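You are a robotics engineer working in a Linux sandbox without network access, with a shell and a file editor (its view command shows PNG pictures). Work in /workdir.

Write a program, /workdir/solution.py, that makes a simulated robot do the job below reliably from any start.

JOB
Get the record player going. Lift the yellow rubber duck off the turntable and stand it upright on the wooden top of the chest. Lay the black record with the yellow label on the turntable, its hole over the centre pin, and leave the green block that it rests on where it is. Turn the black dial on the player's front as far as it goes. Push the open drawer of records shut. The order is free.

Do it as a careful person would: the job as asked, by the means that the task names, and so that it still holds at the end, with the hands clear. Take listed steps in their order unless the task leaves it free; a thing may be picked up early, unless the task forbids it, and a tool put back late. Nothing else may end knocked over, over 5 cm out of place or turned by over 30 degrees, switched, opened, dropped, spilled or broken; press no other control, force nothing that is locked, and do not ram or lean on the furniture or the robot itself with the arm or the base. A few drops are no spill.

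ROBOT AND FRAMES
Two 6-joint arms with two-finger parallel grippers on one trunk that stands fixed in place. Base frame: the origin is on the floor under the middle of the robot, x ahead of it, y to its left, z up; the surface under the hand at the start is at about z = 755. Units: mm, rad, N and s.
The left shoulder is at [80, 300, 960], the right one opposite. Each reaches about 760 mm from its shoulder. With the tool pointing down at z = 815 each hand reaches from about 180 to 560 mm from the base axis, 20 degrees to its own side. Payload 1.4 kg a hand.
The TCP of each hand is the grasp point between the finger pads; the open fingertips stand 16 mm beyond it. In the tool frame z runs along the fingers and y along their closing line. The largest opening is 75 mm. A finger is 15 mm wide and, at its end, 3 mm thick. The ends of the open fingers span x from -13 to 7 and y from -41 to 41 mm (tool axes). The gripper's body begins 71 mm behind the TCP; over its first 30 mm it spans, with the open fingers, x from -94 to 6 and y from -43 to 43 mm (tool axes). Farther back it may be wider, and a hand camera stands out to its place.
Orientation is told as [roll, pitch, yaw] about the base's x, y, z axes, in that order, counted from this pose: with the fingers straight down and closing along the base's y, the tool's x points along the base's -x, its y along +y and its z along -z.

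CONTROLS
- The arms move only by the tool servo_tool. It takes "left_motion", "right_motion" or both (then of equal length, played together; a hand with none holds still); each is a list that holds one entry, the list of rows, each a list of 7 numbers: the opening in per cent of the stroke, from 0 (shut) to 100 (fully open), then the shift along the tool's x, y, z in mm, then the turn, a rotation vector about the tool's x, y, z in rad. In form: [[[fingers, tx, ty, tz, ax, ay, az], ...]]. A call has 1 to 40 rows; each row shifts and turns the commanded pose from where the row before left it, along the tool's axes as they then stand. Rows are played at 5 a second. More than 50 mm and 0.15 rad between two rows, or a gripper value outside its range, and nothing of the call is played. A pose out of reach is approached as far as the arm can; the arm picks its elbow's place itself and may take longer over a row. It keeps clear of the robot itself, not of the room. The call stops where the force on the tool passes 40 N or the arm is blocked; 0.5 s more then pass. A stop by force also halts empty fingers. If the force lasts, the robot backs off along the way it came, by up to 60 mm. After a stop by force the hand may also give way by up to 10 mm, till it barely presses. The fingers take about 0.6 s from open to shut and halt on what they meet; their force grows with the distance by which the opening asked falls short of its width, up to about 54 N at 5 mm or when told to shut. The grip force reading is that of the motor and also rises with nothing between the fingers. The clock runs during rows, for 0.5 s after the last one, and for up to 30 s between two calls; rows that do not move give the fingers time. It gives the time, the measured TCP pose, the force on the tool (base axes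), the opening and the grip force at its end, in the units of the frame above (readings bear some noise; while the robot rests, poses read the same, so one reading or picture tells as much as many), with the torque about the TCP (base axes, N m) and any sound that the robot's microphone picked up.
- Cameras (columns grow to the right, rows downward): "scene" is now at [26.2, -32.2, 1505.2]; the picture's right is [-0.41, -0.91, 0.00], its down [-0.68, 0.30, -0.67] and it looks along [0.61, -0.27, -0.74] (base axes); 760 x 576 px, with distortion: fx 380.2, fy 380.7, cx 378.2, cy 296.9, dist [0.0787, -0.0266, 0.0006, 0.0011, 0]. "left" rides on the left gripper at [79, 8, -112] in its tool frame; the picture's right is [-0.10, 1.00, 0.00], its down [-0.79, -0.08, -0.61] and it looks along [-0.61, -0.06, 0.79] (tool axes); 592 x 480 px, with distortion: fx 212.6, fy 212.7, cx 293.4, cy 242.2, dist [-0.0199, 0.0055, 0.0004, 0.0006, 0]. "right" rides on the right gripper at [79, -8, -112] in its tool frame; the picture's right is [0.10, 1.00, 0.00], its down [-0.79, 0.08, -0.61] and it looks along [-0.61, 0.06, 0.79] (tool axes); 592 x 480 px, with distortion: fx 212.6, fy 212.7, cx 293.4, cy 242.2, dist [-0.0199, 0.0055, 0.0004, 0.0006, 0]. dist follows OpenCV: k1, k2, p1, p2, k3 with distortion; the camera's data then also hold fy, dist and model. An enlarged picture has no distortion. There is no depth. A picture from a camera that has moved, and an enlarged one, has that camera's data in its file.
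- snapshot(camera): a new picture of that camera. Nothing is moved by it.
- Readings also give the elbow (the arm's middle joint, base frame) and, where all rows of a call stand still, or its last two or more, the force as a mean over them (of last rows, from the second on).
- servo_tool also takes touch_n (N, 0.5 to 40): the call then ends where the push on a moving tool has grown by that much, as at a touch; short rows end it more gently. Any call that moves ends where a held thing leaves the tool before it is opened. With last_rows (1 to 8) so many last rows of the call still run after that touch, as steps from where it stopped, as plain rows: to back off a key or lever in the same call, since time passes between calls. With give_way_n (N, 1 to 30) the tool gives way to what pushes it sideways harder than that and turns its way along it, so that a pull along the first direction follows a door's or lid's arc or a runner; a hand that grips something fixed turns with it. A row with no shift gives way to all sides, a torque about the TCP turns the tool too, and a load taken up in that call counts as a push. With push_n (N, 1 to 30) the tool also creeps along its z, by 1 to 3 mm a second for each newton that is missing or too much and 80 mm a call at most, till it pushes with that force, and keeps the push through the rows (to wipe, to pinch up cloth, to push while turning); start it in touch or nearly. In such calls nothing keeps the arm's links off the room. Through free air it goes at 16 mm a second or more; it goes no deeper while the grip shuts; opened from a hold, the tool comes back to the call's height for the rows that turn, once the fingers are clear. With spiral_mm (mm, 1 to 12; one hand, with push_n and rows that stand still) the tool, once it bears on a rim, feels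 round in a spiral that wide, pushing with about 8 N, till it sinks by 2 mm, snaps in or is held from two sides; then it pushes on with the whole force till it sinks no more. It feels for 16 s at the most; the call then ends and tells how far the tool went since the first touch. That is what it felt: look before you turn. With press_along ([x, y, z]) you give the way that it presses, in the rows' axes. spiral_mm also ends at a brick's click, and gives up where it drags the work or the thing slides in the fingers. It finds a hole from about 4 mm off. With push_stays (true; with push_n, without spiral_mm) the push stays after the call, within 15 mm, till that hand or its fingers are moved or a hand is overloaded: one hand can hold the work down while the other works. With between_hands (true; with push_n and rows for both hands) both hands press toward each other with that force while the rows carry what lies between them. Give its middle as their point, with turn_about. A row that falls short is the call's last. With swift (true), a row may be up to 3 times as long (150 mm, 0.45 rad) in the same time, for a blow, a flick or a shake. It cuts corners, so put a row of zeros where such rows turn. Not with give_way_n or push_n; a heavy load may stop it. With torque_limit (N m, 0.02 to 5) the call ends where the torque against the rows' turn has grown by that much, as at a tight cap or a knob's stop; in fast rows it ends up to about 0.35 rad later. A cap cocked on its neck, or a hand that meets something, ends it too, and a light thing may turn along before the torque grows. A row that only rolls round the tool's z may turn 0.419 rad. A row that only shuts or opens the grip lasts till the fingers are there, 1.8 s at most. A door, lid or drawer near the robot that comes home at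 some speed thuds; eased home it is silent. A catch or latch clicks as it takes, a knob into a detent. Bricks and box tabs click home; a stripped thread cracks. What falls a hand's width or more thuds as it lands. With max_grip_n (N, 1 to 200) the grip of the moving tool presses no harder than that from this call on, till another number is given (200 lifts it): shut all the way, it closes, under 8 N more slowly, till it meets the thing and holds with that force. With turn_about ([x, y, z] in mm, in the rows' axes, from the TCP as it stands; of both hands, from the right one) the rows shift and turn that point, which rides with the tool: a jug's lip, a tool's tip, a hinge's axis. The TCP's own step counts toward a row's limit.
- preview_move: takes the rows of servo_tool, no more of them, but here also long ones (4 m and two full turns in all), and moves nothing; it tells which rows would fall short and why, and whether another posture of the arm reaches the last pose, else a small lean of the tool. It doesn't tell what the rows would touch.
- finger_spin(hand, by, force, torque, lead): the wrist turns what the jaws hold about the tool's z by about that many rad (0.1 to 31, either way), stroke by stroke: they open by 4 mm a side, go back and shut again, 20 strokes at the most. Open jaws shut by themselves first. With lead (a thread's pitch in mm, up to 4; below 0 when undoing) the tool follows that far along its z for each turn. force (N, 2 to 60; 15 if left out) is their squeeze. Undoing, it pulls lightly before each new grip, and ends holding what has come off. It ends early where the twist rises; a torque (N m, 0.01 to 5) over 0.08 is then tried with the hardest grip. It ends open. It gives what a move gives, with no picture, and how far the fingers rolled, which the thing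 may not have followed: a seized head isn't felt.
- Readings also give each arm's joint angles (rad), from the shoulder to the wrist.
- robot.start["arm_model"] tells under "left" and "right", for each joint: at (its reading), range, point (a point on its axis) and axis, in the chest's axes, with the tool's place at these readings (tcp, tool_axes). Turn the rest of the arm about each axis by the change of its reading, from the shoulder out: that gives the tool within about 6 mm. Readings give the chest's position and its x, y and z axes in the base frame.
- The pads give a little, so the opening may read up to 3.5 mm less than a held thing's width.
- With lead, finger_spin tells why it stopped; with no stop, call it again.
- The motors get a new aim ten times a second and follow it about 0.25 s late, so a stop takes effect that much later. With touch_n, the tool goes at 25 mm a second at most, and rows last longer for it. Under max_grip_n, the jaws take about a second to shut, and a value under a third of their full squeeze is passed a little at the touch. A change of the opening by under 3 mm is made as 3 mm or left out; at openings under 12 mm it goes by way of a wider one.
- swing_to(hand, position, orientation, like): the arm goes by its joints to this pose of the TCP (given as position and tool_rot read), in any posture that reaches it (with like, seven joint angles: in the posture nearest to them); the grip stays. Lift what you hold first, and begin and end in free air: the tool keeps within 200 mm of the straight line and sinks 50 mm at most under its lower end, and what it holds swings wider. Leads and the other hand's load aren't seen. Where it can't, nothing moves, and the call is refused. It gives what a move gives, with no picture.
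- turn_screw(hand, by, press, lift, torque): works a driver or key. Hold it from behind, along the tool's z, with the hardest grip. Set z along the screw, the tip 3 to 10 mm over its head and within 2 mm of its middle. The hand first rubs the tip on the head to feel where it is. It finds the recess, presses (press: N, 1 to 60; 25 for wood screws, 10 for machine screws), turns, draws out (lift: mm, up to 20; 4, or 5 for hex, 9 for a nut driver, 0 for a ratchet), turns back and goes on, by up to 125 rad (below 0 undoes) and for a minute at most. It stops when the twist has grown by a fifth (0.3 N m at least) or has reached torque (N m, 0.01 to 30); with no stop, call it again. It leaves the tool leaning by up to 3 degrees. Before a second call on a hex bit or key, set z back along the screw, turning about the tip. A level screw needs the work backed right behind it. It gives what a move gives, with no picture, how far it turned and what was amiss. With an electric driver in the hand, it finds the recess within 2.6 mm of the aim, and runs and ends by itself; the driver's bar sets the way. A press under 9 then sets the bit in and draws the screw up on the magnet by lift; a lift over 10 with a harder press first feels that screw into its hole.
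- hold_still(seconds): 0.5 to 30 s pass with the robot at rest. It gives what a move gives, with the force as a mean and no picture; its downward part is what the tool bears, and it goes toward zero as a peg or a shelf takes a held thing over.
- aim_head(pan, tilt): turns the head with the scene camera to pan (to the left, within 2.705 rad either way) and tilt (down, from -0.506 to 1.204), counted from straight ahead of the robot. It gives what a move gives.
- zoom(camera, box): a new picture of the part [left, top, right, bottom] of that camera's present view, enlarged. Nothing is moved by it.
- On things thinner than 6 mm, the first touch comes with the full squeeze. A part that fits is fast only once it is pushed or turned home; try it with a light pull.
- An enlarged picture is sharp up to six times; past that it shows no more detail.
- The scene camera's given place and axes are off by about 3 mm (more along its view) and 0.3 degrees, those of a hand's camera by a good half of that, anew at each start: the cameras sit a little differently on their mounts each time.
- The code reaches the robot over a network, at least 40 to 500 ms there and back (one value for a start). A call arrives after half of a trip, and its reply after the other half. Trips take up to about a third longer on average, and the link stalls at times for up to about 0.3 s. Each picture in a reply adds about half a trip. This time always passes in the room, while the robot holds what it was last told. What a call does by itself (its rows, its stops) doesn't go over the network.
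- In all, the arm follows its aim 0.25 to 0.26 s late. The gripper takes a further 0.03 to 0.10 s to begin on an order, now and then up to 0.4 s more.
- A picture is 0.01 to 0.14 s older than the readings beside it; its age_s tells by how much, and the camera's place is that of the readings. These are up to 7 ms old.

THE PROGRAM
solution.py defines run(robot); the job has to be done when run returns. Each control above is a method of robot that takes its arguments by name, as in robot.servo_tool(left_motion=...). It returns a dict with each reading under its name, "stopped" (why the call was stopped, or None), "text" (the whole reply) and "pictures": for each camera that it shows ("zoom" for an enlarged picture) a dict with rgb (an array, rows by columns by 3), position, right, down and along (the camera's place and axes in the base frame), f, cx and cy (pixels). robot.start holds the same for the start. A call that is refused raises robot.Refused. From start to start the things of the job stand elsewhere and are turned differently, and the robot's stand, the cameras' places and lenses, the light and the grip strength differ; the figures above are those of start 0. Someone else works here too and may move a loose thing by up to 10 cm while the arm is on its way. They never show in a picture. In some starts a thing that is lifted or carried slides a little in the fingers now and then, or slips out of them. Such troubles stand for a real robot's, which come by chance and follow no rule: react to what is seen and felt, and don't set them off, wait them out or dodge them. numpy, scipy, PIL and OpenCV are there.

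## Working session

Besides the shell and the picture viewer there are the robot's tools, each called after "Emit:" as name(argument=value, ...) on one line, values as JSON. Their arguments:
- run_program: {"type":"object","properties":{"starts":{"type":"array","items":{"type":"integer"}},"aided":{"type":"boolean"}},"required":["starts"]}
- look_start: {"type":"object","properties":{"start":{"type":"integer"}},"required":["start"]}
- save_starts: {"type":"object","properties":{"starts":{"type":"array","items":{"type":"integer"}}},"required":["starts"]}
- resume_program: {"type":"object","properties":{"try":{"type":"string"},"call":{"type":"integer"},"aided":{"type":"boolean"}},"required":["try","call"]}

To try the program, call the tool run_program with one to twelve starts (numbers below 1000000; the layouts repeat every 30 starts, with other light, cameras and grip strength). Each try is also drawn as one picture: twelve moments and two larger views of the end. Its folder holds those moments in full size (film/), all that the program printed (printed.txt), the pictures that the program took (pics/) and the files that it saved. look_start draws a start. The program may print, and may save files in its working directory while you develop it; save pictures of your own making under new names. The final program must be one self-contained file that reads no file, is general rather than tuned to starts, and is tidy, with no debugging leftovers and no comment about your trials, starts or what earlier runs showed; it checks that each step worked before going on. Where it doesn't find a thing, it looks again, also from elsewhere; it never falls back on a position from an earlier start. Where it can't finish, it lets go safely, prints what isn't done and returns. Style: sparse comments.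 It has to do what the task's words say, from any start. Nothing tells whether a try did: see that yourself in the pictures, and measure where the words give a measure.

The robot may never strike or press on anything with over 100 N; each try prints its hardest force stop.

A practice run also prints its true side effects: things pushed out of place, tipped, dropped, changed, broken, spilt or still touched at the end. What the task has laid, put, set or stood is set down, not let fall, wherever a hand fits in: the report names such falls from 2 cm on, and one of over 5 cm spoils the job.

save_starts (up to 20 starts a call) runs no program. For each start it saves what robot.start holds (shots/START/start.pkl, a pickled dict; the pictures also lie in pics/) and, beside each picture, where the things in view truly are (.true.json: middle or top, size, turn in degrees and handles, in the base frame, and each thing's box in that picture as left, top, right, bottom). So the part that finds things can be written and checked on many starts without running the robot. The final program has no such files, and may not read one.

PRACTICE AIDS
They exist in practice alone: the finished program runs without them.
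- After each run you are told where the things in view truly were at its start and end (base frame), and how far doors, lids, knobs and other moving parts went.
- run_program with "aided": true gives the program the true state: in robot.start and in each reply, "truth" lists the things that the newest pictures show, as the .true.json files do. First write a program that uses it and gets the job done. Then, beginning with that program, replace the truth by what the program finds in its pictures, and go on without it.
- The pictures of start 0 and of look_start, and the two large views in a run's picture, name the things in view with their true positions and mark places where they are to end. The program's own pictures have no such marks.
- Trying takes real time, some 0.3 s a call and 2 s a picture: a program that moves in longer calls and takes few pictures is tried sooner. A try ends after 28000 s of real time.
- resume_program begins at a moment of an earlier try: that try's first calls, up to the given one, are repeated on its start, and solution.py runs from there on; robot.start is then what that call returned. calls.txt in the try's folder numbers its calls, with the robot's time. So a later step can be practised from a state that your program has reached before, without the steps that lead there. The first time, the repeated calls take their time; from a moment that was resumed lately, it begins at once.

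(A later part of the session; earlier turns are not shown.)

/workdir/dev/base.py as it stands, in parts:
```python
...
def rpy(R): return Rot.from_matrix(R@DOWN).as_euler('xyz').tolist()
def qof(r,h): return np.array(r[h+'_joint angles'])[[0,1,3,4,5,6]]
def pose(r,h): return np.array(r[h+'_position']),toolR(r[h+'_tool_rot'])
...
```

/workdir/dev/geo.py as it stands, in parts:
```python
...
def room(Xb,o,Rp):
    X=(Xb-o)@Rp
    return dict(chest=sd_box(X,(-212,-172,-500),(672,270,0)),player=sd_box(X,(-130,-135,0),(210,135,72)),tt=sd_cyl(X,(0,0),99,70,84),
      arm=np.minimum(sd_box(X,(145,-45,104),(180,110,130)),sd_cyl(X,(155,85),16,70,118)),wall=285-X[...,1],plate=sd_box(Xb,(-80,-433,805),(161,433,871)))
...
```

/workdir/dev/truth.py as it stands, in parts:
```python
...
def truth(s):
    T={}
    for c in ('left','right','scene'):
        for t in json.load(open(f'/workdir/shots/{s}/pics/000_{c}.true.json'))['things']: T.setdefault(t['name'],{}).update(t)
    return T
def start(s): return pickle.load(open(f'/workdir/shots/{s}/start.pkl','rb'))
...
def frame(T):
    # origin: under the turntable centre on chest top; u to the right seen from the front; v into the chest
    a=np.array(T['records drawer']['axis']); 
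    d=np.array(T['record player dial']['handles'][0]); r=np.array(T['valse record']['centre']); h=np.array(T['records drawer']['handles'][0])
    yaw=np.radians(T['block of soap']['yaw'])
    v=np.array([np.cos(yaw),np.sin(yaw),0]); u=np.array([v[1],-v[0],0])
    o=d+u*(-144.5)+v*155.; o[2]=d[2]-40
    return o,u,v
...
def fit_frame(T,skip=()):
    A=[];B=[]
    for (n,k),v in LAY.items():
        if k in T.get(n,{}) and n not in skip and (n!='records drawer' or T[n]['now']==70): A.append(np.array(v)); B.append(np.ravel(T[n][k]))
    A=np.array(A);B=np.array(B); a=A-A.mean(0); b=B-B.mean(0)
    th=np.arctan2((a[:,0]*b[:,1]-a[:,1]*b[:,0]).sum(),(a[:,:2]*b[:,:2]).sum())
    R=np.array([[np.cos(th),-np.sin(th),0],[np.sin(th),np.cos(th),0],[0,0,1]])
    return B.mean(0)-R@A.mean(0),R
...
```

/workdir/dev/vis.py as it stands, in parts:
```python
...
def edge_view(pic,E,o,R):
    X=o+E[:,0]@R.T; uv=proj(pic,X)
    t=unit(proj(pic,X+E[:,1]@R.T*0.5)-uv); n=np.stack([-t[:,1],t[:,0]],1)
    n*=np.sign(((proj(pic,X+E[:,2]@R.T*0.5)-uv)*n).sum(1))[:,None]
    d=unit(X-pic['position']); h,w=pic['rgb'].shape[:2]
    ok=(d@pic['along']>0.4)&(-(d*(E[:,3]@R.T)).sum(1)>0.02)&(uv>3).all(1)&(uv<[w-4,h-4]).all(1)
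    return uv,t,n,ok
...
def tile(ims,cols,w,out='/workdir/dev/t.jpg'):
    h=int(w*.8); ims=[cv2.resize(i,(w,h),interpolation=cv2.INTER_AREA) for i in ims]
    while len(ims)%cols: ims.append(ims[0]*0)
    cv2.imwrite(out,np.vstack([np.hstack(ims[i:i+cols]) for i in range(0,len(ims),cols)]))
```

```bash
mkdir -p /workdir/dev/src; cd /workdir/dev/src; cat > a_arm.py <<'E'
"""Gets the record player going: duck off, record on, drawer shut, dial turned.

Work is planned in the player's frame: origin on the chest top under the centre
pin, x to the right seen from the front, y towards the wall, z up (mm).
"""
import cv2
import numpy as np
from scipy.ndimage import binary_fill_holes, gaussian_filter1d
from scipy.optimize import least_squares
from scipy.spatial.transform import Rotation as Rot

rad = np.radians
EYE = np.eye(3)
RIGHT, BACK, UP = EYE


class Hitch(Exception):
    """A step did not go as planned."""


def unit(v):
    return v / np.linalg.norm(v, axis=-1, keepdims=True)


def turn(vector):
    return Rot.from_rotvec(vector).as_matrix()


def angle_between(a, b):
    return Rot.from_matrix(a.T @ b).magnitude()


def combinations(*values):
    return [g.ravel() for g in np.meshgrid(*values, indexing='ij')]


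def tool_axes(heading, pitch, roll):
    """Fingers along heading, pitched down; at roll 0 the camera hangs underneath."""
    heading, pitch, roll = np.broadcast_arrays(heading, pitch, roll)
    z = np.stack([np.cos(heading) * np.cos(pitch), np.sin(heading) * np.cos(pitch), -np.sin(pitch)], -1)
    level = np.stack([-np.sin(heading), np.cos(heading), 0 * heading], -1)
    x = np.cos(roll)[..., None] * np.cross(level, z) + np.sin(roll)[..., None] * level
    return np.stack([x, np.cross(z, x), z], -1)


# ---------------------------------------------------------------- arms

SIDE = {'left': 1., 'right': -1.}
LOW = np.array([-2.583, -1.536, 0.035, -1.536, 0.035, -2.059])
HIGH = np.array([3.019, 2.059, 3.054, 1.536, 3.107, 2.059])
FRICTION = np.array([0.004, 0.012, 0.008, 0.005, 0.006, 0.005])
UPPER, FORE, BEND = 264., np.hypot(245, 60), np.arctan2(60, 245)
WRIST, HAND, OFFSET, STROKE = 74., 166.3, 44., 75.


def forward(side, q):
    """TCP, tool axes and the points along the arm, in the base frame."""
    a = -side * q[..., 0]
    out = np.stack([np.cos(a), np.sin(a), 0 * a], -1)

    def dipped(t):
        return np.cos(t)[..., None] * out - np.sin(t)[..., None] * UP

    fore = q[..., 1] + q[..., 2] - np.pi / 2
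    pitch = fore + q[..., 3]
    shoulder = np.array([60, 300 * side, 960]) + 20 * out
    elbow = shoulder + UPPER * dipped(q[..., 1] - np.pi / 2)
    knuckle = elbow + FORE * dipped(fore - BEND)
    wrist = knuckle + WRIST * dipped(pitch)
    yaw, roll = side * (q[..., 4:5] - np.pi / 2), -side * q[..., 5:6]
    under = dipped(pitch + np.pi / 2)
    z = np.cos(yaw) * dipped(pitch) + np.sin(yaw) * np.cross(UP, out)
    x = np.cos(roll) * under + np.sin(roll) * np.cross(z, under)
    axes = np.stack([x, np.cross(z, x), z], -1)
    return wrist + HAND * z + OFFSET * x, axes, (shoulder, elbow, knuckle, wrist, under)


def inverse(side, p, axes):
    """Joint angles for a pose, and the reach that is left over."""
    x, z = axes[..., 0], axes[..., 2]
    wrist = p - HAND * z - OFFSET * x - [60, 300 * side, 960]
    a = np.arctan2(wrist[..., 1], wrist[..., 0])
    out = np.stack([np.cos(a), np.sin(a), 0 * a], -1)
    yaw = np.arcsin(np.clip((z * np.cross(UP, out)).sum(-1), -1, 1))
    pitch = np.arctan2(-z[..., 2], (z * out).sum(-1))
    ahead = (wrist * out).sum(-1) - 20 - WRIST * np.cos(pitch)
    above = wrist[..., 2] + WRIST * np.sin(pitch)
    span = np.hypot(ahead, above)
    bend = np.arccos(np.clip((span ** 2 - UPPER ** 2 - FORE ** 2) / (2 * UPPER * FORE), -1, 1))
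    lean = np.arctan2(ahead, above) - np.arctan2(FORE * np.sin(bend), UPPER + FORE * np.cos(bend))
    under = -np.sin(pitch)[..., None] * out - np.cos(pitch)[..., None] * UP
    roll = np.arctan2((x * np.cross(z, under)).sum(-1), (x * under).sum(-1))
    q = [-side * a, lean, bend + BEND, pitch - lean - bend - BEND + np.pi / 2, np.pi / 2 + side * yaw, -side * roll]
    return np.stack(q, -1), UPPER + FORE - span


def joint_margin(q):
    return np.minimum(q - LOW, HIGH - q).min(-1)


def gripper_balls(side, width):
    """Rows of x, y, z, radius in tool axes, and 1 for what is meant to touch things."""
    balls = [(-OFFSET, 0, z, 30, 0) for z in (-105, -125, -145, -166)]
    balls += [(-86, 0, -105, 14, 0), (79, 8 * side, -121, 17, 0)]
    balls += [(x, 8 * side, -131, 8, 0) for x in (5, 30, 55)]
    for s in (1, -1):
        for z, back, thick in ((12, -7, 3), (-8, -22, 5), (-28, -43, 9), (-45, -63, 17), (-62, -88, 25)):
            balls += [(x, s * (width + thick) / 2, z, thick / 2, z > -30) for x in np.linspace(back, 5, 2 - back // 30)]
        balls += [(x, s * 37, z, 6, 0) for x in (-89, -59, -29, 1) for z in (-76, -87)]
    return np.array(balls, float)


class Arm:
    """Poses given to and by an arm are true ones: the readings plus shift and twist."""

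    def __init__(self, robot, name):
        self.robot, self.name, self.side = robot, name, SIDE[name]
        self.reply = robot.start
        self.origin, self.frame = np.zeros(3), EYE
        self.lag = np.zeros(6)
        self.opening = STROKE
        self.load = None
        self.forget()

    def forget(self):
        self.shift, self.twist, self.sighted = np.zeros(3), EYE, False

    @property
    def q(self):
        return np.array(self.reply[self.name + '_joint angles'])[[0, 1, 3, 4, 5, 6]]

    @property
    def width(self):
        return self.reply[self.name + '_width']

    @property
    def shoulder(self):
        return (np.array([60, 300 * self.side, 960]) - self.origin) @ self.frame

    def true(self, p, axes):
        return (p - self.origin) @ self.frame + self.shift, self.twist @ self.frame.T @ axes

    def pose(self, q=None):
        return self.true(*forward(self.side, self.q if q is None else q)[:2])

    def solve(self, p, axes):
        return inverse(self.side, self.origin + (p - self.shift) @ self.frame.T, self.frame @ self.twist.T @ axes)

    def correct(self, p, axes):
        read, read_axes = self.pose()
        self.shift, self.twist, self.sighted = self.shift + p - read, axes @ read_axes.T @ self.twist, True

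    def balls(self, q, opening=None, load=None, whole=False):
        """Centres, radii and touch flags of balls that cover the arm and its load."""
        p, axes, (shoulder, elbow, knuckle, wrist, under) = forward(self.side, q)
        p, axes = self.true(p, axes)
        hand = gripper_balls(self.side, self.opening if opening is None else opening)
        load = self.load if load is None else load
        if load is not None:
            hand = np.vstack([hand, np.c_[load, np.ones(len(load))]])
        links = [(wrist - 38 * under, 33), (wrist - 62 * under, 33), ((wrist + knuckle) / 2, 36)]
        links += [(knuckle + (elbow - knuckle) * t, 40) for t in (0, .2, .4, .6)]
        if whole:
            links += [(elbow + (end - elbow) * t, 58) for end in (shoulder, knuckle) for t in np.linspace(0, 1, 7)]
        centres = p[..., None, :] + hand[:, :3] @ np.swapaxes(axes, -1, -2)
        joints = (np.stack([c for c, _ in links], -2) - self.origin) @ self.frame
        return (np.concatenate([centres, joints], -2), np.r_[hand[:, 3], [r for _, r in links]],
                np.r_[hand[:, 4], np.zeros(len(links))] > 0)

    def send(self, rows, **options):
        rows = [[float(v) for v in (100 * self.opening / STROKE, *row)] for row in rows]
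        try:
            self.reply = self.robot.servo_tool(**{self.name + '_motion': [rows]}, **options)
        except self.robot.Refused as refusal:
            raise Hitch(f'a move was refused: {refusal}')
        return self.reply['stopped']

    def grip(self, opening, **options):
        self.opening = opening
        self.send([np.zeros(6)], **options)

    def follow(self, path, step=30., may_stop=False, **options):
        """Goes through joint waypoints, leading each joint by its friction."""
        dense = [self.q]
        for q in path:
            last = dense[-1]
            p, axes, _ = forward(self.side, np.linspace(last, q, 9))
            length = np.linalg.norm(np.diff(p, axis=0), axis=1).sum()
            sweep = sum(angle_between(a, b) for a, b in zip(axes, axes[1:]))
            count = int(max(length, 300 * sweep, 250 * np.abs(q - last).max()) / step) + 1
            dense += list(np.linspace(last, q, count + 1)[1:])
        for i in range(1, len(dense), 40):
            last, lag = self.q, self.lag
            aims = [last - lag]
            for q in dense[i:i + 40]:
                lag = np.clip(lag - 6 * (q - last), -FRICTION, FRICTION)
                aims.append(np.clip(q - lag, LOW + 0.003, HIGH - 0.003))
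                last = q
            p, axes, _ = forward(self.side, np.array(aims))
            rows = [np.r_[a.T @ d, Rot.from_matrix(a.T @ b).as_rotvec()]
                    for d, a, b in zip(np.diff(p, axis=0), axes, axes[1:])]
            stopped = self.send(rows, **options)
            self.lag = np.zeros(6) if stopped else np.clip(self.q - aims[-1], -FRICTION, FRICTION)
            if stopped and not may_stop:
                raise Hitch(f'the {self.name} arm was stopped: {stopped}')
            if stopped:
                return stopped

    def settle(self, q, within):
        for _ in range(3):
            (p, axes), (goal, goal_axes) = self.pose(), self.pose(q)
            if np.linalg.norm(p - goal) + 60 * angle_between(axes, goal_axes) < within:
                break
            self.follow([q], 10)

    def line(self, goal, goal_axes=None, step=15., within=None, **options):
        p, axes = self.pose()
        swing = Rot.from_matrix((axes if goal_axes is None else goal_axes) @ axes.T).as_rotvec()
        count = int(max(np.linalg.norm(goal - p), 300 * np.linalg.norm(swing)) / step) + 1
        t = np.linspace(0, 1, count + 1)[1:, None]
        path, slack = self.solve(p + t * (goal - p), turn(t * swing) @ axes)
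        if slack[-1] < -15 or joint_margin(path[-1]) < -0.08:
            raise Hitch('a pose is out of reach')
        path = np.clip(path, LOW + 0.01, HIGH - 0.01)
        if np.abs(np.diff(np.vstack([self.q, path]), axis=0)).max() > 0.6:
            path = path[-1:]
        stopped = self.follow(path, step * 1.2, **options)
        if within and not stopped:
            self.settle(path[-1], within)
        return stopped

E
cat > b_see.py <<'E'

# ---------------------------------------------------------------- the things

DECK, MAT, BLOCK = 70.4, 84., 60.
RECORD, LABEL, HOLE = 87.5, 43.9, 19.
DIAL = np.array([145., -146., 40.])
DRAWER_FRONT = -156.
DUCK = np.array([[-3., 0., 20.3, 34., 35.5, 20.2], [15.4, 0., 53.6, 20.4, 20.4, 20.8], [-29., 0., 23., 12., 27., 16.]])
HEAD = DUCK[1, :3]


def outline(corners, face, step):
    """Edge points of a bright patch: place, tangent, way to the bright side, surface normal."""
    corners, rows = np.array(corners, float), []
    for a, b in zip(corners, np.roll(corners, -1, 0)):
        along, count = unit(b - a), max(3, int(np.linalg.norm(b - a) / step))
        inward = np.cross(face, along)
        inward *= np.sign(inward @ (corners.mean(0) - a))
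        rows += [[a + (b - a) * (i + .5) / count, along, inward, face] for i in range(count)]
    return np.array(rows)


def ring(radius, z, bright_side, count):
    a = (np.arange(count) + .5) * 2 * np.pi / count
    out = np.stack([np.cos(a), np.sin(a), 0 * a], 1)
    return np.stack([radius * out + z * UP, np.cross(UP, out), bright_side * out, np.tile(UP, (count, 1))], 1)


def front_patch(x0, x1, z0, z1, y, step):
    return outline([(x0, y, z0), (x1, y, z0), (x1, y, z1), (x0, y, z1)], -BACK, step)


PLAYER_EDGES = np.concatenate([
    outline([(-120.3, -125.1, DECK), (200.1, -125.1, DECK), (200.1, 125.1, DECK), (-120.3, 125.1, DECK)], UP, 7),
    ring(96, MAT, 1, 100), front_patch(-110.2, 80.3, 19.6, 60.4, -135.6, 6)])
LABEL_EDGES = np.concatenate([ring(LABEL, 0, -1, 80), ring(HOLE, 0, 1, 30)])


def floor_under(p):
    if np.hypot(p[0], p[1]) < 100:
        return MAT
    return DECK if -130 < p[0] < 210 and abs(p[1]) < 135 else 0.


def over_chest(p, inset=0.):
    return -208 + inset < p[0] < 668 - inset and -165 + inset < p[1] < 268 - inset


def box_distance(points, low, high):
    d = np.maximum(np.array(low) - points, points - np.array(high))
    return np.linalg.norm(np.maximum(d, 0), axis=-1) + np.minimum(d.max(-1), 0)


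def post_distance(points, centre, radius, bottom, top):
    flat = np.stack([np.linalg.norm(points[..., :2] - centre[:2], axis=-1), points[..., 2]], -1)
    return box_distance(flat, (-radius, bottom), (radius, top))


# ---------------------------------------------------------------- seeing

def sample(image, uv):
    flat = np.asarray(uv, np.float32).reshape(-1, 2)
    grid = np.concatenate([flat, np.zeros((-len(flat) % 512, 2), np.float32)]).reshape(-1, 512, 2)
    out = cv2.remap(image, grid, None, cv2.INTER_LINEAR)
    return out.reshape(-1, *image.shape[2:])[:len(flat)].reshape(*uv.shape[:-1], *image.shape[2:])


class View:
    """A picture with its camera; free is 0 where the robot hides the room."""

    def __init__(self, picture, white=None):
        rgb = picture['rgb'].astype(np.float32)
        if white is None:
            pixels = rgb[::4, ::4].reshape(-1, 3)
            pale = pixels[pixels.min(1) >= np.percentile(pixels.min(1), 65)]
            white = np.median(pale, 0) + 1
        self.white = white / white.mean()
        self.rgb = cv2.GaussianBlur(rgb / self.white, (0, 0), 0.6)
        self.grey = np.ascontiguousarray(self.rgb[..., 1])
        self.chroma = np.maximum(self.rgb[..., :2].min(2) - self.rgb[..., 2], 0)
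        self.yellow = self.chroma / (self.rgb.max(2) + 15)
        self.position = np.array(picture['position'], float)
        self.axes = np.array([picture['right'], picture['down'], picture['along']], float).T
        self.focal = np.array([picture['f'], picture.get('fy', picture['f'])])
        self.centre = np.array([picture['cx'], picture['cy']])
        self.dist = np.array(picture.get('dist', [0] * 5), float)
        self.size = np.array(rgb.shape[1::-1])
        self.free = np.ones(rgb.shape[:2], np.float32)

    def project(self, points):
        d = (points - self.position) @ self.axes
        x, y = (np.clip(d[..., i] / np.maximum(d[..., 2], 1), -2.5, 2.5) for i in (0, 1))
        r, (k1, k2, p1, p2, _) = x * x + y * y, self.dist
        s = 1 + k1 * np.minimum(r, 2.5) + k2 * np.minimum(r, 2.5) ** 2
        bent = [x * s + 2 * p1 * x * y + p2 * (r + 2 * x * x), y * s + p1 * (r + 2 * y * y) + 2 * p2 * x * y]
        return self.centre + self.focal * np.stack(bent, -1)

    def rays(self, uv):
        flat = (np.asarray(uv, float).reshape(-1, 1, 2) - self.centre) / self.focal
        xy = cv2.undistortPoints(flat, EYE, self.dist).reshape(-1, 2)
        return unit(np.c_[xy, np.ones(len(xy))] @ self.axes.T)

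    def at_height(self, ray, z):
        return self.position + ray * (z - self.position[2]) / min(ray[2], -1e-3)

    def hide_balls(self, centres, radii):
        depth = (centres - self.position) @ self.axes[:, 2]
        for uv, d, r in zip(self.project(centres), depth, radii):
            if d > 100:
                cv2.circle(self.free, (int(uv[0]), int(uv[1])), int(self.focal[0] * (r + 4) / d), 0, -1)

    def hide_gripper(self, p, axes, width):
        parts = [[(x, y, z) for x in (-96, 8) for y in (-43, 43) for z in (-69, -95)],
                 [(x, y, z) for x in (-76, -12) for y in (-31, 31) for z in (-90, -150)]]
        finger = ((13, -8, 4), (-28, -45, 10), (-58, -90, 27), (-78, -96, 28))
        for s in (1, -1):
            for pair in zip(finger, finger[1:]):
                parts.append([(x, s * (width / 2 + y), z) for z, back, t in pair for x in (back, 10) for y in (-1, t)])
        for part in parts:
            hull = cv2.convexHull(self.project(p + np.array(part) @ axes.T).astype(np.int32))
            cv2.fillConvexPoly(self.free, hull, 0)
        self.free = cv2.erode(self.free, np.ones((int(self.focal[0] / 100) * 2 + 1,) * 2))

    def yellow_blobs(self, level):
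        """Pixel lists of the yellow patches, largest first."""
        mask = (self.yellow > level) & (self.chroma > 14) & (self.free > 0)
        mask = cv2.morphologyEx(mask.astype(np.uint8), cv2.MORPH_CLOSE, np.ones((3, 3)))
        _, labels, stats, _ = cv2.connectedComponentsWithStats(mask)
        order = [i for i in np.argsort(-stats[:, 4]) if i and stats[i, 4] > 30]
        return [np.argwhere(labels == i)[:, ::-1] for i in order[:25]]


class EdgeFit:
    """Moves an edge model, by a turn about pivot and a shift, onto the edges of a picture."""

    def __init__(self, view, image, free, edges, pivot, sigma):
        self.view, self.image, self.free, self.edges = view, image, free, edges
        self.pivot, self.sigma = pivot, np.array(sigma, float)
        self.x, self.support, self.seen = np.zeros(6), 0., 0

    def move(self, points, x=None):
        x = self.x if x is None else x
        return (points - self.pivot) @ np.swapaxes(turn(x[..., :3]), -1, -2) + (self.pivot + x[..., 3:])[..., None, :]

    def undo(self, p, axes):
        back = turn(-self.x[:3])
        return self.pivot + back @ (p - self.pivot - self.x[3:]), back @ axes

    def visible(self, x):
        view, points = self.view, self.move(self.edges[:, 0], x)
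        along, inward, face = (self.edges[:, i] @ turn(x[:3]).T for i in (1, 2, 3))
        uv, sight = view.project(points), unit(points - view.position)
        tangent = unit(view.project(points + 0.5 * along) - uv + 1e-9)
        normal = tangent[:, ::-1] * [-1, 1]
        normal *= np.sign(((view.project(points + 0.5 * inward) - uv) * normal).sum(1))[:, None]
        ok = (sight @ view.axes[:, 2] > 0.4) & ((sight * face).sum(1) < -0.02)
        ok &= (uv > 3).all(1) & (uv < view.size - 4).all(1) & (sample(self.free, uv) > 0.99)
        return self.edges[ok, 0], uv[ok], tangent[ok], normal[ok]

    def offsets(self, uv, tangent, normal, reach):
        blur = max(0.8, reach / 6)
        s = np.arange(-reach - 3, reach + 3.01, 0.5)
        line = uv[:, None] + normal[:, None] * s[:, None]
        profile = np.mean([sample(self.image, line + k * tangent[:, None]) for k in (-1.5, 0, 1.5)], 0)
        slope = 2 * gaussian_filter1d(profile, 2 * blur, order=1, axis=1)
        contrast = slope / (gaussian_filter1d(profile, 3 * blur, axis=1) + 12)
        peak = (slope >= np.roll(slope, 1, 1)) & (slope > np.roll(slope, -1, 1)) & (np.abs(s) <= reach)
        score = peak * np.minimum(contrast, 0.15 + 0.2 * contrast) * np.exp(-0.5 * (s / reach) ** 2)
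        k, i = np.arange(len(uv)), np.clip(score.argmax(1), 1, len(s) - 2)
        a, b, c, found = slope[k, i - 1], slope[k, i], slope[k, i + 1], score[k, i] > 0
        offset = s[i] + found * 0.25 * (a - c) / np.minimum(a - 2 * b + c, -1e-6)
        return offset, found * np.clip((contrast[k, i] - 0.02) / 0.04, 0, 1)

    def polish(self, x, reaches):
        steps = np.array([1e-4] * 3 + [0.02] * 3)
        for reach in reaches:
            points, uv, tangent, normal = self.visible(x)
            if len(points) < 8:
                return x, 0., 0
            offset, trust = self.offsets(uv, tangent, normal, reach)
            jacobian = ((self.view.project(self.move(points, x + np.diag(steps))) - uv) * normal).sum(-1).T / steps
            change = np.zeros(6)
            for k in range(1, 7):
                weight = trust / 4 / (1 + ((offset - jacobian @ change) / max(0.5, reach * 0.6 ** k)) ** 2) ** 2
                change = np.linalg.solve(jacobian.T @ (jacobian * weight[:, None]) + np.diag(self.sigma ** -2),
                                         jacobian.T @ (weight * offset) - x / self.sigma ** 2)
            x = x + change
        return x, (trust * np.exp(-0.5 * (offset - jacobian @ change) ** 2)).sum(), len(points)

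    def search(self, tries=3000, blur=3.5, reaches=(8, 5, 3, 2, 2)):
        points, _, _, normal = (part[::2] for part in self.visible(np.zeros(6)))
        if len(points) < 4:
            return self
        smooth = cv2.GaussianBlur(np.log(self.image + 15), (0, 0), blur)
        slope = np.dstack([cv2.Sobel(smooth, cv2.CV_32F, 1, 0), cv2.Sobel(smooth, cv2.CV_32F, 0, 1)]) * blur / 8
        slope *= (self.free / (np.linalg.norm(slope, axis=2) + 0.1))[..., None]
        random = np.random.default_rng(0)

        def rate(x):
            match = (sample(slope, self.view.project(self.move(points, x))) * normal).sum(-1)
            return np.maximum(match, -0.1).mean(1) - 0.004 * ((x / self.sigma) ** 2).sum(1)

        x = random.normal(size=(tries, 6)) * self.sigma
        x = x[np.argsort(-rate(x))[:24]]
        for scale in (.3, .2, .12):
            near = x[:, None] + random.normal(size=(24, 40, 6)) * self.sigma * scale * (np.arange(40) > 0)[:, None]
            x = near[np.arange(24), rate(near.reshape(-1, 6)).reshape(24, 40).argmax(1)]
        fits = [self.polish(guess, reaches) for guess in [np.zeros(6), *x[np.argsort(-rate(x))[:5]]]]
        self.x, self.support, self.seen = max(fits, key=lambda f: f[1] - 0.5 * ((f[0] / self.sigma) ** 2).sum())
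        return self


def placed(edges, origin, axes):
    edges = edges @ axes.T
    edges[:, 0] += origin
    return edges


def fit_player(view, pivot, sigma, origin=np.zeros(3), axes=EYE, **options):
    free = view.free * (cv2.dilate(view.yellow, np.ones((5, 5))) < 0.36)
    return EdgeFit(view, view.grey, free, placed(PLAYER_EDGES, origin, axes), pivot, sigma).search(**options)


def find_player(view, top, cell=8.):
    """Matches the pale deck, dark mat and wooden rim in a plan view; returns support, origin, axes."""
    xs, ys = np.arange(-400, 1250, cell), np.arange(-1200, 1200, cell)
    plan = np.stack([*np.meshgrid(xs, ys), np.full((len(ys), len(xs)), top + 76)], -1)
    ahead = unit(plan - view.position) @ view.axes[:, 2] > 0.55
    colour = np.log(sample(view.rgb, view.project(plan)) * ahead[..., None] + 15)
    light, red = colour[..., 1], colour[..., 0] - colour[..., 1]
    gx, gy = np.meshgrid(*[np.arange(-34, 35) * cell] * 2)
    radius, guesses = np.hypot(gx, gy), []

    def mean(image, mask):
        return cv2.filter2D(image, -1, (mask / mask.sum()).astype(np.float32))

    dark = mean(light, (radius < 90) & (radius > 45))
    for a in rad(np.arange(0, 360, 5)):
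        x, y = gx * np.cos(a) + gy * np.sin(a), gy * np.cos(a) - gx * np.sin(a)
        outside = np.maximum(np.abs(x - 40) - 160, np.abs(y) - 125)
        deck, rim = (outside < -4) & (radius > 106), (outside > 4) & (outside < 30) & (y < 110)
        pale = mean(light, deck)
        spread = np.sqrt(np.maximum(mean(light * light, deck) - pale * pale, 0))
        score = pale - np.maximum(dark, mean(light, rim)) - 0.7 * spread
        score += 2 * np.minimum(mean(red, rim) - mean(red, deck), 0.3)
        i, j = np.unravel_index(score.argmax(), score.shape)
        guesses.append((score[i, j], np.array([xs[j], ys[i], top]), turn(a * UP)))
    found = []
    for sector in range(0, 72, 9):
        _, origin, axes = max(guesses[sector:sector + 9], key=lambda g: g[0])
        fit = fit_player(view, origin, [.003, .003, .06, 10, 10, 6], origin, axes, tries=600, blur=2.)
        found.append((fit.support, origin + fit.x[3:], turn(fit.x[2] * UP) @ axes))
    return max(found, key=lambda f: f[0])


def duck_cover(view, rays, place, axes, softness):
    """How far each ray meets the duck, from 0 to 1."""
    eye, local, depth = (view.position - place) @ axes, rays @ axes, []
    for part in DUCK:
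        a, b = (eye - part[:3]) / part[3:], unit(local / part[3:])
        depth.append((1 - np.sqrt(np.maximum(a @ a - (b @ a) ** 2, 0))) * part[3:].mean())
    return 0.5 + 0.5 * np.tanh(np.max(depth, 0) / softness)


def fit_duck(view, guess, sigma, yaws):
    """Fits the upright duck's outline to the yellow around guess; returns overlap, place, yaw."""
    middle = guess + 35 * UP
    sight = unit(middle - view.position)
    across = unit(np.cross(sight, UP))
    a, b = combinations(*[np.linspace(-75, 75, 56)] * 2)
    points = middle + np.outer(a, across) + np.outer(b, np.cross(sight, across))
    uv = view.project(points)
    yellow, free = sample(view.yellow, uv), sample(view.free, uv) > 0.99
    level = np.percentile(yellow * free, 92)
    if level < 0.25:
        return 0., guess, 0.
    target = np.clip((yellow / level - 0.55) * 4 + 0.5, 0, 1)
    filled = binary_fill_holes(target.reshape(56, 56) > 0.5).ravel()
    target = np.where(filled & (target < 0.5), 1, target)[free]
    rays = unit(points[free] - view.position)

    def cover(x, softness):
        return duck_cover(view, rays, guess + x[:3], turn(x[3] * UP), softness)

    def solve(x, softness):
        return least_squares(lambda x: np.r_[cover(x, softness) - target, x[:3] / sigma], x,
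                             x_scale=[1, 1, 1, .05], diff_step=None, max_nfev=12)

    rough = sorted((solve(np.array([0, 0, 0, yaw]), 3.) for yaw in yaws), key=lambda r: r.cost)
    x = min((solve(r.x, 1.5) for r in rough[:3]), key=lambda r: r.cost).x
    model = cover(x, 1.)
    return np.minimum(model, target).sum() / max(np.maximum(model, target).sum(), 450), guess + x[:3], x[3]


def find_duck(view):
    found = [(0., None, 0.)]
    for blob in view.yellow_blobs(0.3):
        ray = unit(view.rays(blob).mean(0))
        for floor in (MAT, DECK, 0.):
            guess = view.at_height(ray, floor + 32) - 32 * UP
            area = len(blob) * (np.linalg.norm(guess - view.position) / view.focal[0]) ** 2
            if over_chest(guess) and floor_under(guess) == floor and 1200 < area < 20000:
                found.append(fit_duck(view, guess, [15, 15, 1], rad(np.arange(0, 360, 45))))
    return max(found, key=lambda f: f[0])


def fit_label(view, guess, sigma, axes=EYE, **options):
    """Returns the share of the label's edge that was found, its centre and its normal."""
    fit = EdgeFit(view, view.chroma, view.free, placed(LABEL_EDGES, guess, axes), guess, sigma).search(**options)
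    return fit.support / len(LABEL_EDGES), guess + fit.x[3:], turn(fit.x[:3]) @ axes[:, 2]


def find_label(view, heights=()):
    """Tries each yellow patch as the label, as far off as its width or one of the heights tells."""
    found = [(0., None, UP)]
    for blob in view.yellow_blobs(0.2):
        rays = view.rays(blob)
        ray = unit(rays.mean(0))
        across = unit(np.cross(ray, UP))
        low, high = np.percentile(np.arctan2(rays @ across, rays @ ray), [0.5, 99.5])
        by_width = view.position + unit(ray + across * (low + high) / 2) * 0.97 * LABEL / np.sin((high - low) / 2 + 1e-4)
        if not -120 < by_width[2] < 200:
            continue
        for guess in [view.at_height(ray, z) for z in heights] or [by_width]:
            if over_chest(guess, -30):
                found.append(fit_label(view, guess, [.04, .04, .001, 6, 6, 6], tries=500, blur=2.))
    return max(found, key=lambda f: f[0])

E
cd ..; cat > v1.py <<'E'
from truth import *; import time
exec(open('src/a_arm.py').read()+open('src/b_see.py').read())
np.set_printoptions(precision=1,suppress=True,linewidth=200)
for s in ss:
    T=truth(s); o,Rp=fit_frame(T); st=start(s); v=View(st['pictures']['scene']); t0=time.time()
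    class R: start=st
    for h in SIDE:
        a=Arm(R,h); v.hide_balls(*a.balls(a.q,whole=True)[:2])
    sup,o2,R2=find_player(v,757.); t1=time.time()
    v.position=(v.position-o2)@R2; v.axes=R2.T@v.axes
    d=find_duck(v); t2=time.time(); l=find_label(v,(61,)); t3=time.time()
    dt=(np.array(T['rubber duck']['centre'])-o)@Rp-[0,0,37.5]; yt=np.radians(T['rubber duck']['yaw'])-np.arctan2(Rp[1,0],Rp[0,0])
    print(s,round(sup),o2-o,round(np.degrees(angle_between(R2,Rp)),1),'duck %.2f'%d[0],d[1] is not None and d[1]-dt,round((np.degrees(d[2]-yt)+180)%360-180),'lab %.2f'%l[0],l[1],np.diff([t0,t1,t2,t3]))
E
python v1.py
```

```text
0 270 [-0.5  9.5  6.9] 0.0 duck 0.85 [ 5.1 -4.3  1. ] -22 lab 0.27 [ 3.7 78.1 58.6] [1.8 0.5 0.1]
1 297 [-3.8  2.8  3. ] 0.0 duck 0.84 [ 0.6 -0.6  0.3] 3 lab 0.94 [338.9 -59.2  60.7] [1.8 0.5 0.1]
2 275 [ 0.3 -3.9  2.5] 0.0 duck 0.87 [ 0.8 -2.5 -0.6] 16 lab 0.47 [-72.8  24.4  56.9] [1.6 0.3 0.1]
3 318 [ 1.5 -3.3  2.3] 0.2 duck 0.82 [ 4.9 -1.4  0.2] -29 lab 0.93 [339.  -59.3  61.5] [1.7 0.6 0.1]
4 207 [ 3.  -3.   6.5] 0.2 duck 0.83 [ 4.1 -3.3  0.1] 30 lab 0.46 [-17.8  -5.2  62.1] [1.4 0.3 0.1]
5 285 [ 0.5 -4.3  4.9] 0.1 duck 0.85 [ 0.6 -2.6  0.2] 1 lab 0.34 [-52.9 107.7  54. ] [1.6 0.6 0.1]
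6 305 [ 5.5 -1.7  2. ] 0.2 duck 0.85 [ 2.3 -1.2 -0.1] -27 lab 0.71 [339.2 -59.2  62. ] [1.6 0.5 0.1]
7 303 [-2.9  5.2 -3.6] 0.1 duck 0.84 [ 6.5 -2.1 -0. ] 65 lab 0.74 [339.1 -60.1  61.8] [1.8 0.5 0.1]
8 283 [-1.1  7.5  6.2] 0.1 duck 0.85 [ 2.3 -1.7  0.2] -21 lab 0.41 [12.8 38.4 59.7] [1.7 0.5 0.1]
9 264 [1.4 3.6 1.3] 0.2 duck 0.83 [-0.  -0.4  1.1] 7 lab 0.23 [-98.9  69.   58.8] [1.8 0.6 0.1]
10 317 [-1.1  0.7 -2.9] 0.1 duck 0.84 [ 2.2 -1.   0.2] -23 lab 0.96 [340.3 -59.2  61.4] [1.7 0.7 0.2]
11 301 [-3.2  2.8 -4.1] 0.3 duck 0.82 [ 2.4 -2.7  1.2] -3 lab 0.95 [339.  -59.4  61.5] [1.9 0.6 0.1]
12 258 [ 6.7 -0.5  1.3] 0.0 duck 0.86 [312.6 -80.7 -84.6] 156 lab 0.46 [340.9 -62.7  65.4] [1.7 0.5 0.1]
13 284 [-1.1 -0.8 -0.3] 0.1 duck 0.84 [ 4.  -4.4  0.1] 20 lab 0.40 [-76.3  47.2  62.1] [1.7 0.5 0.1]
14 285 [6.8 2.9 3.2] 0.0 duck 0.86 [ 4.1 -7.6  0. ] -52 lab 0.45 [-35.9  92.8  60.5] [1.8 0.5 0.1]
15 258 [-11.3   0.8   5.1] 0.2 duck 0.79 [ 4. -1. -0.] -20 lab 0.00 None [1.7 0.3 0. ]
16 259 [-5.4 -2.  -2.1] 0.1 duck 0.89 [ 0.2 -2.2  0. ] 1 lab 0.21 [ 8.2 70.8 58.2] [1.7 0.5 0.1]
17 305 [-2.1 -4.6  1.7] 0.1 duck 0.81 [ 2.8 -1.9  0.3] -9 lab 0.78 [338.9 -59.9  62. ] [1.8 0.5 0.2]
18 246 [-4.2  2.5  4.6] 0.4 duck 0.85 [ 2.1 -6.   0.2] 14 lab 0.43 [-44.   84.7  56.3] [1.7 0.3 0.1]
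20 267 [ 8.2  2.4 -1.9] 0.2 duck 0.78 [ 1.6 -2.7  1.2] -13 lab 0.20 [-2.3  7.1 58.8] [1.9 0.3 0.1]
21 248 [10.3  2.9 -6.3] 0.2 duck 0.77 [-1.8 -1.9  0.3] -6 lab 0.22 [-74.8  17.3  59.7] [1.7 0.3 0.1]
22 310 [1.4 1.7 1.8] 0.1 duck 0.86 [272.6 -58.7 -84.3] -95 lab 0.52 [340.2 -61.8  64.1] [1.9 0.6 0.2]
23 292 [-3.   4.1  1.9] 0.2 duck 0.84 [ 3.5 -1.7  0.3] -31 lab 0.67 [338.7 -60.9  64.3] [1.7 0.6 0.1]
24 259 [-2.4 -1.9  2.8] 0.3 duck 0.84 [ 3.5 -2.7  0.1] -10 lab 0.32 [-46.5  -0.6  57.6] [1.6 0.3 0.1]
25 241 [14.  -1.6 -4.7] 0.2 duck 0.84 [283.8 -65.8 -84.5] 167 lab 0.38 [ 6.8 69.7 60.3] [1.8 0.5 0.1]
26 300 [ 1.7  2.3 -1. ] 0.2 duck 0.85 [ 2.9 -2.5  0. ] -21 lab 0.32 [-48.9   4.7  58.2] [1.7 0.5 0.1]
27 271 [ 5.8 -3.9  1.4] 0.4 duck 0.85 [-0.7  1.3 -0.6] 5 lab 0.20 [-88.   41.9  59.3] [1.7 0.3 0.1]
28 288 [1.3 3.3 5.7] 0.0 duck 0.87 [ 1.8 -0.3  0.3] 2 lab 0.70 [339.9 -59.5  62.1] [1.7 0.3 0.1]
29 254 [-6.  -4.7  5.8] 0.2 duck 0.87 [ 2.1 -3.1  0.2] -20 lab 0.33 [-19.    2.5  61.2] [1.7 0.3 0.1]
```

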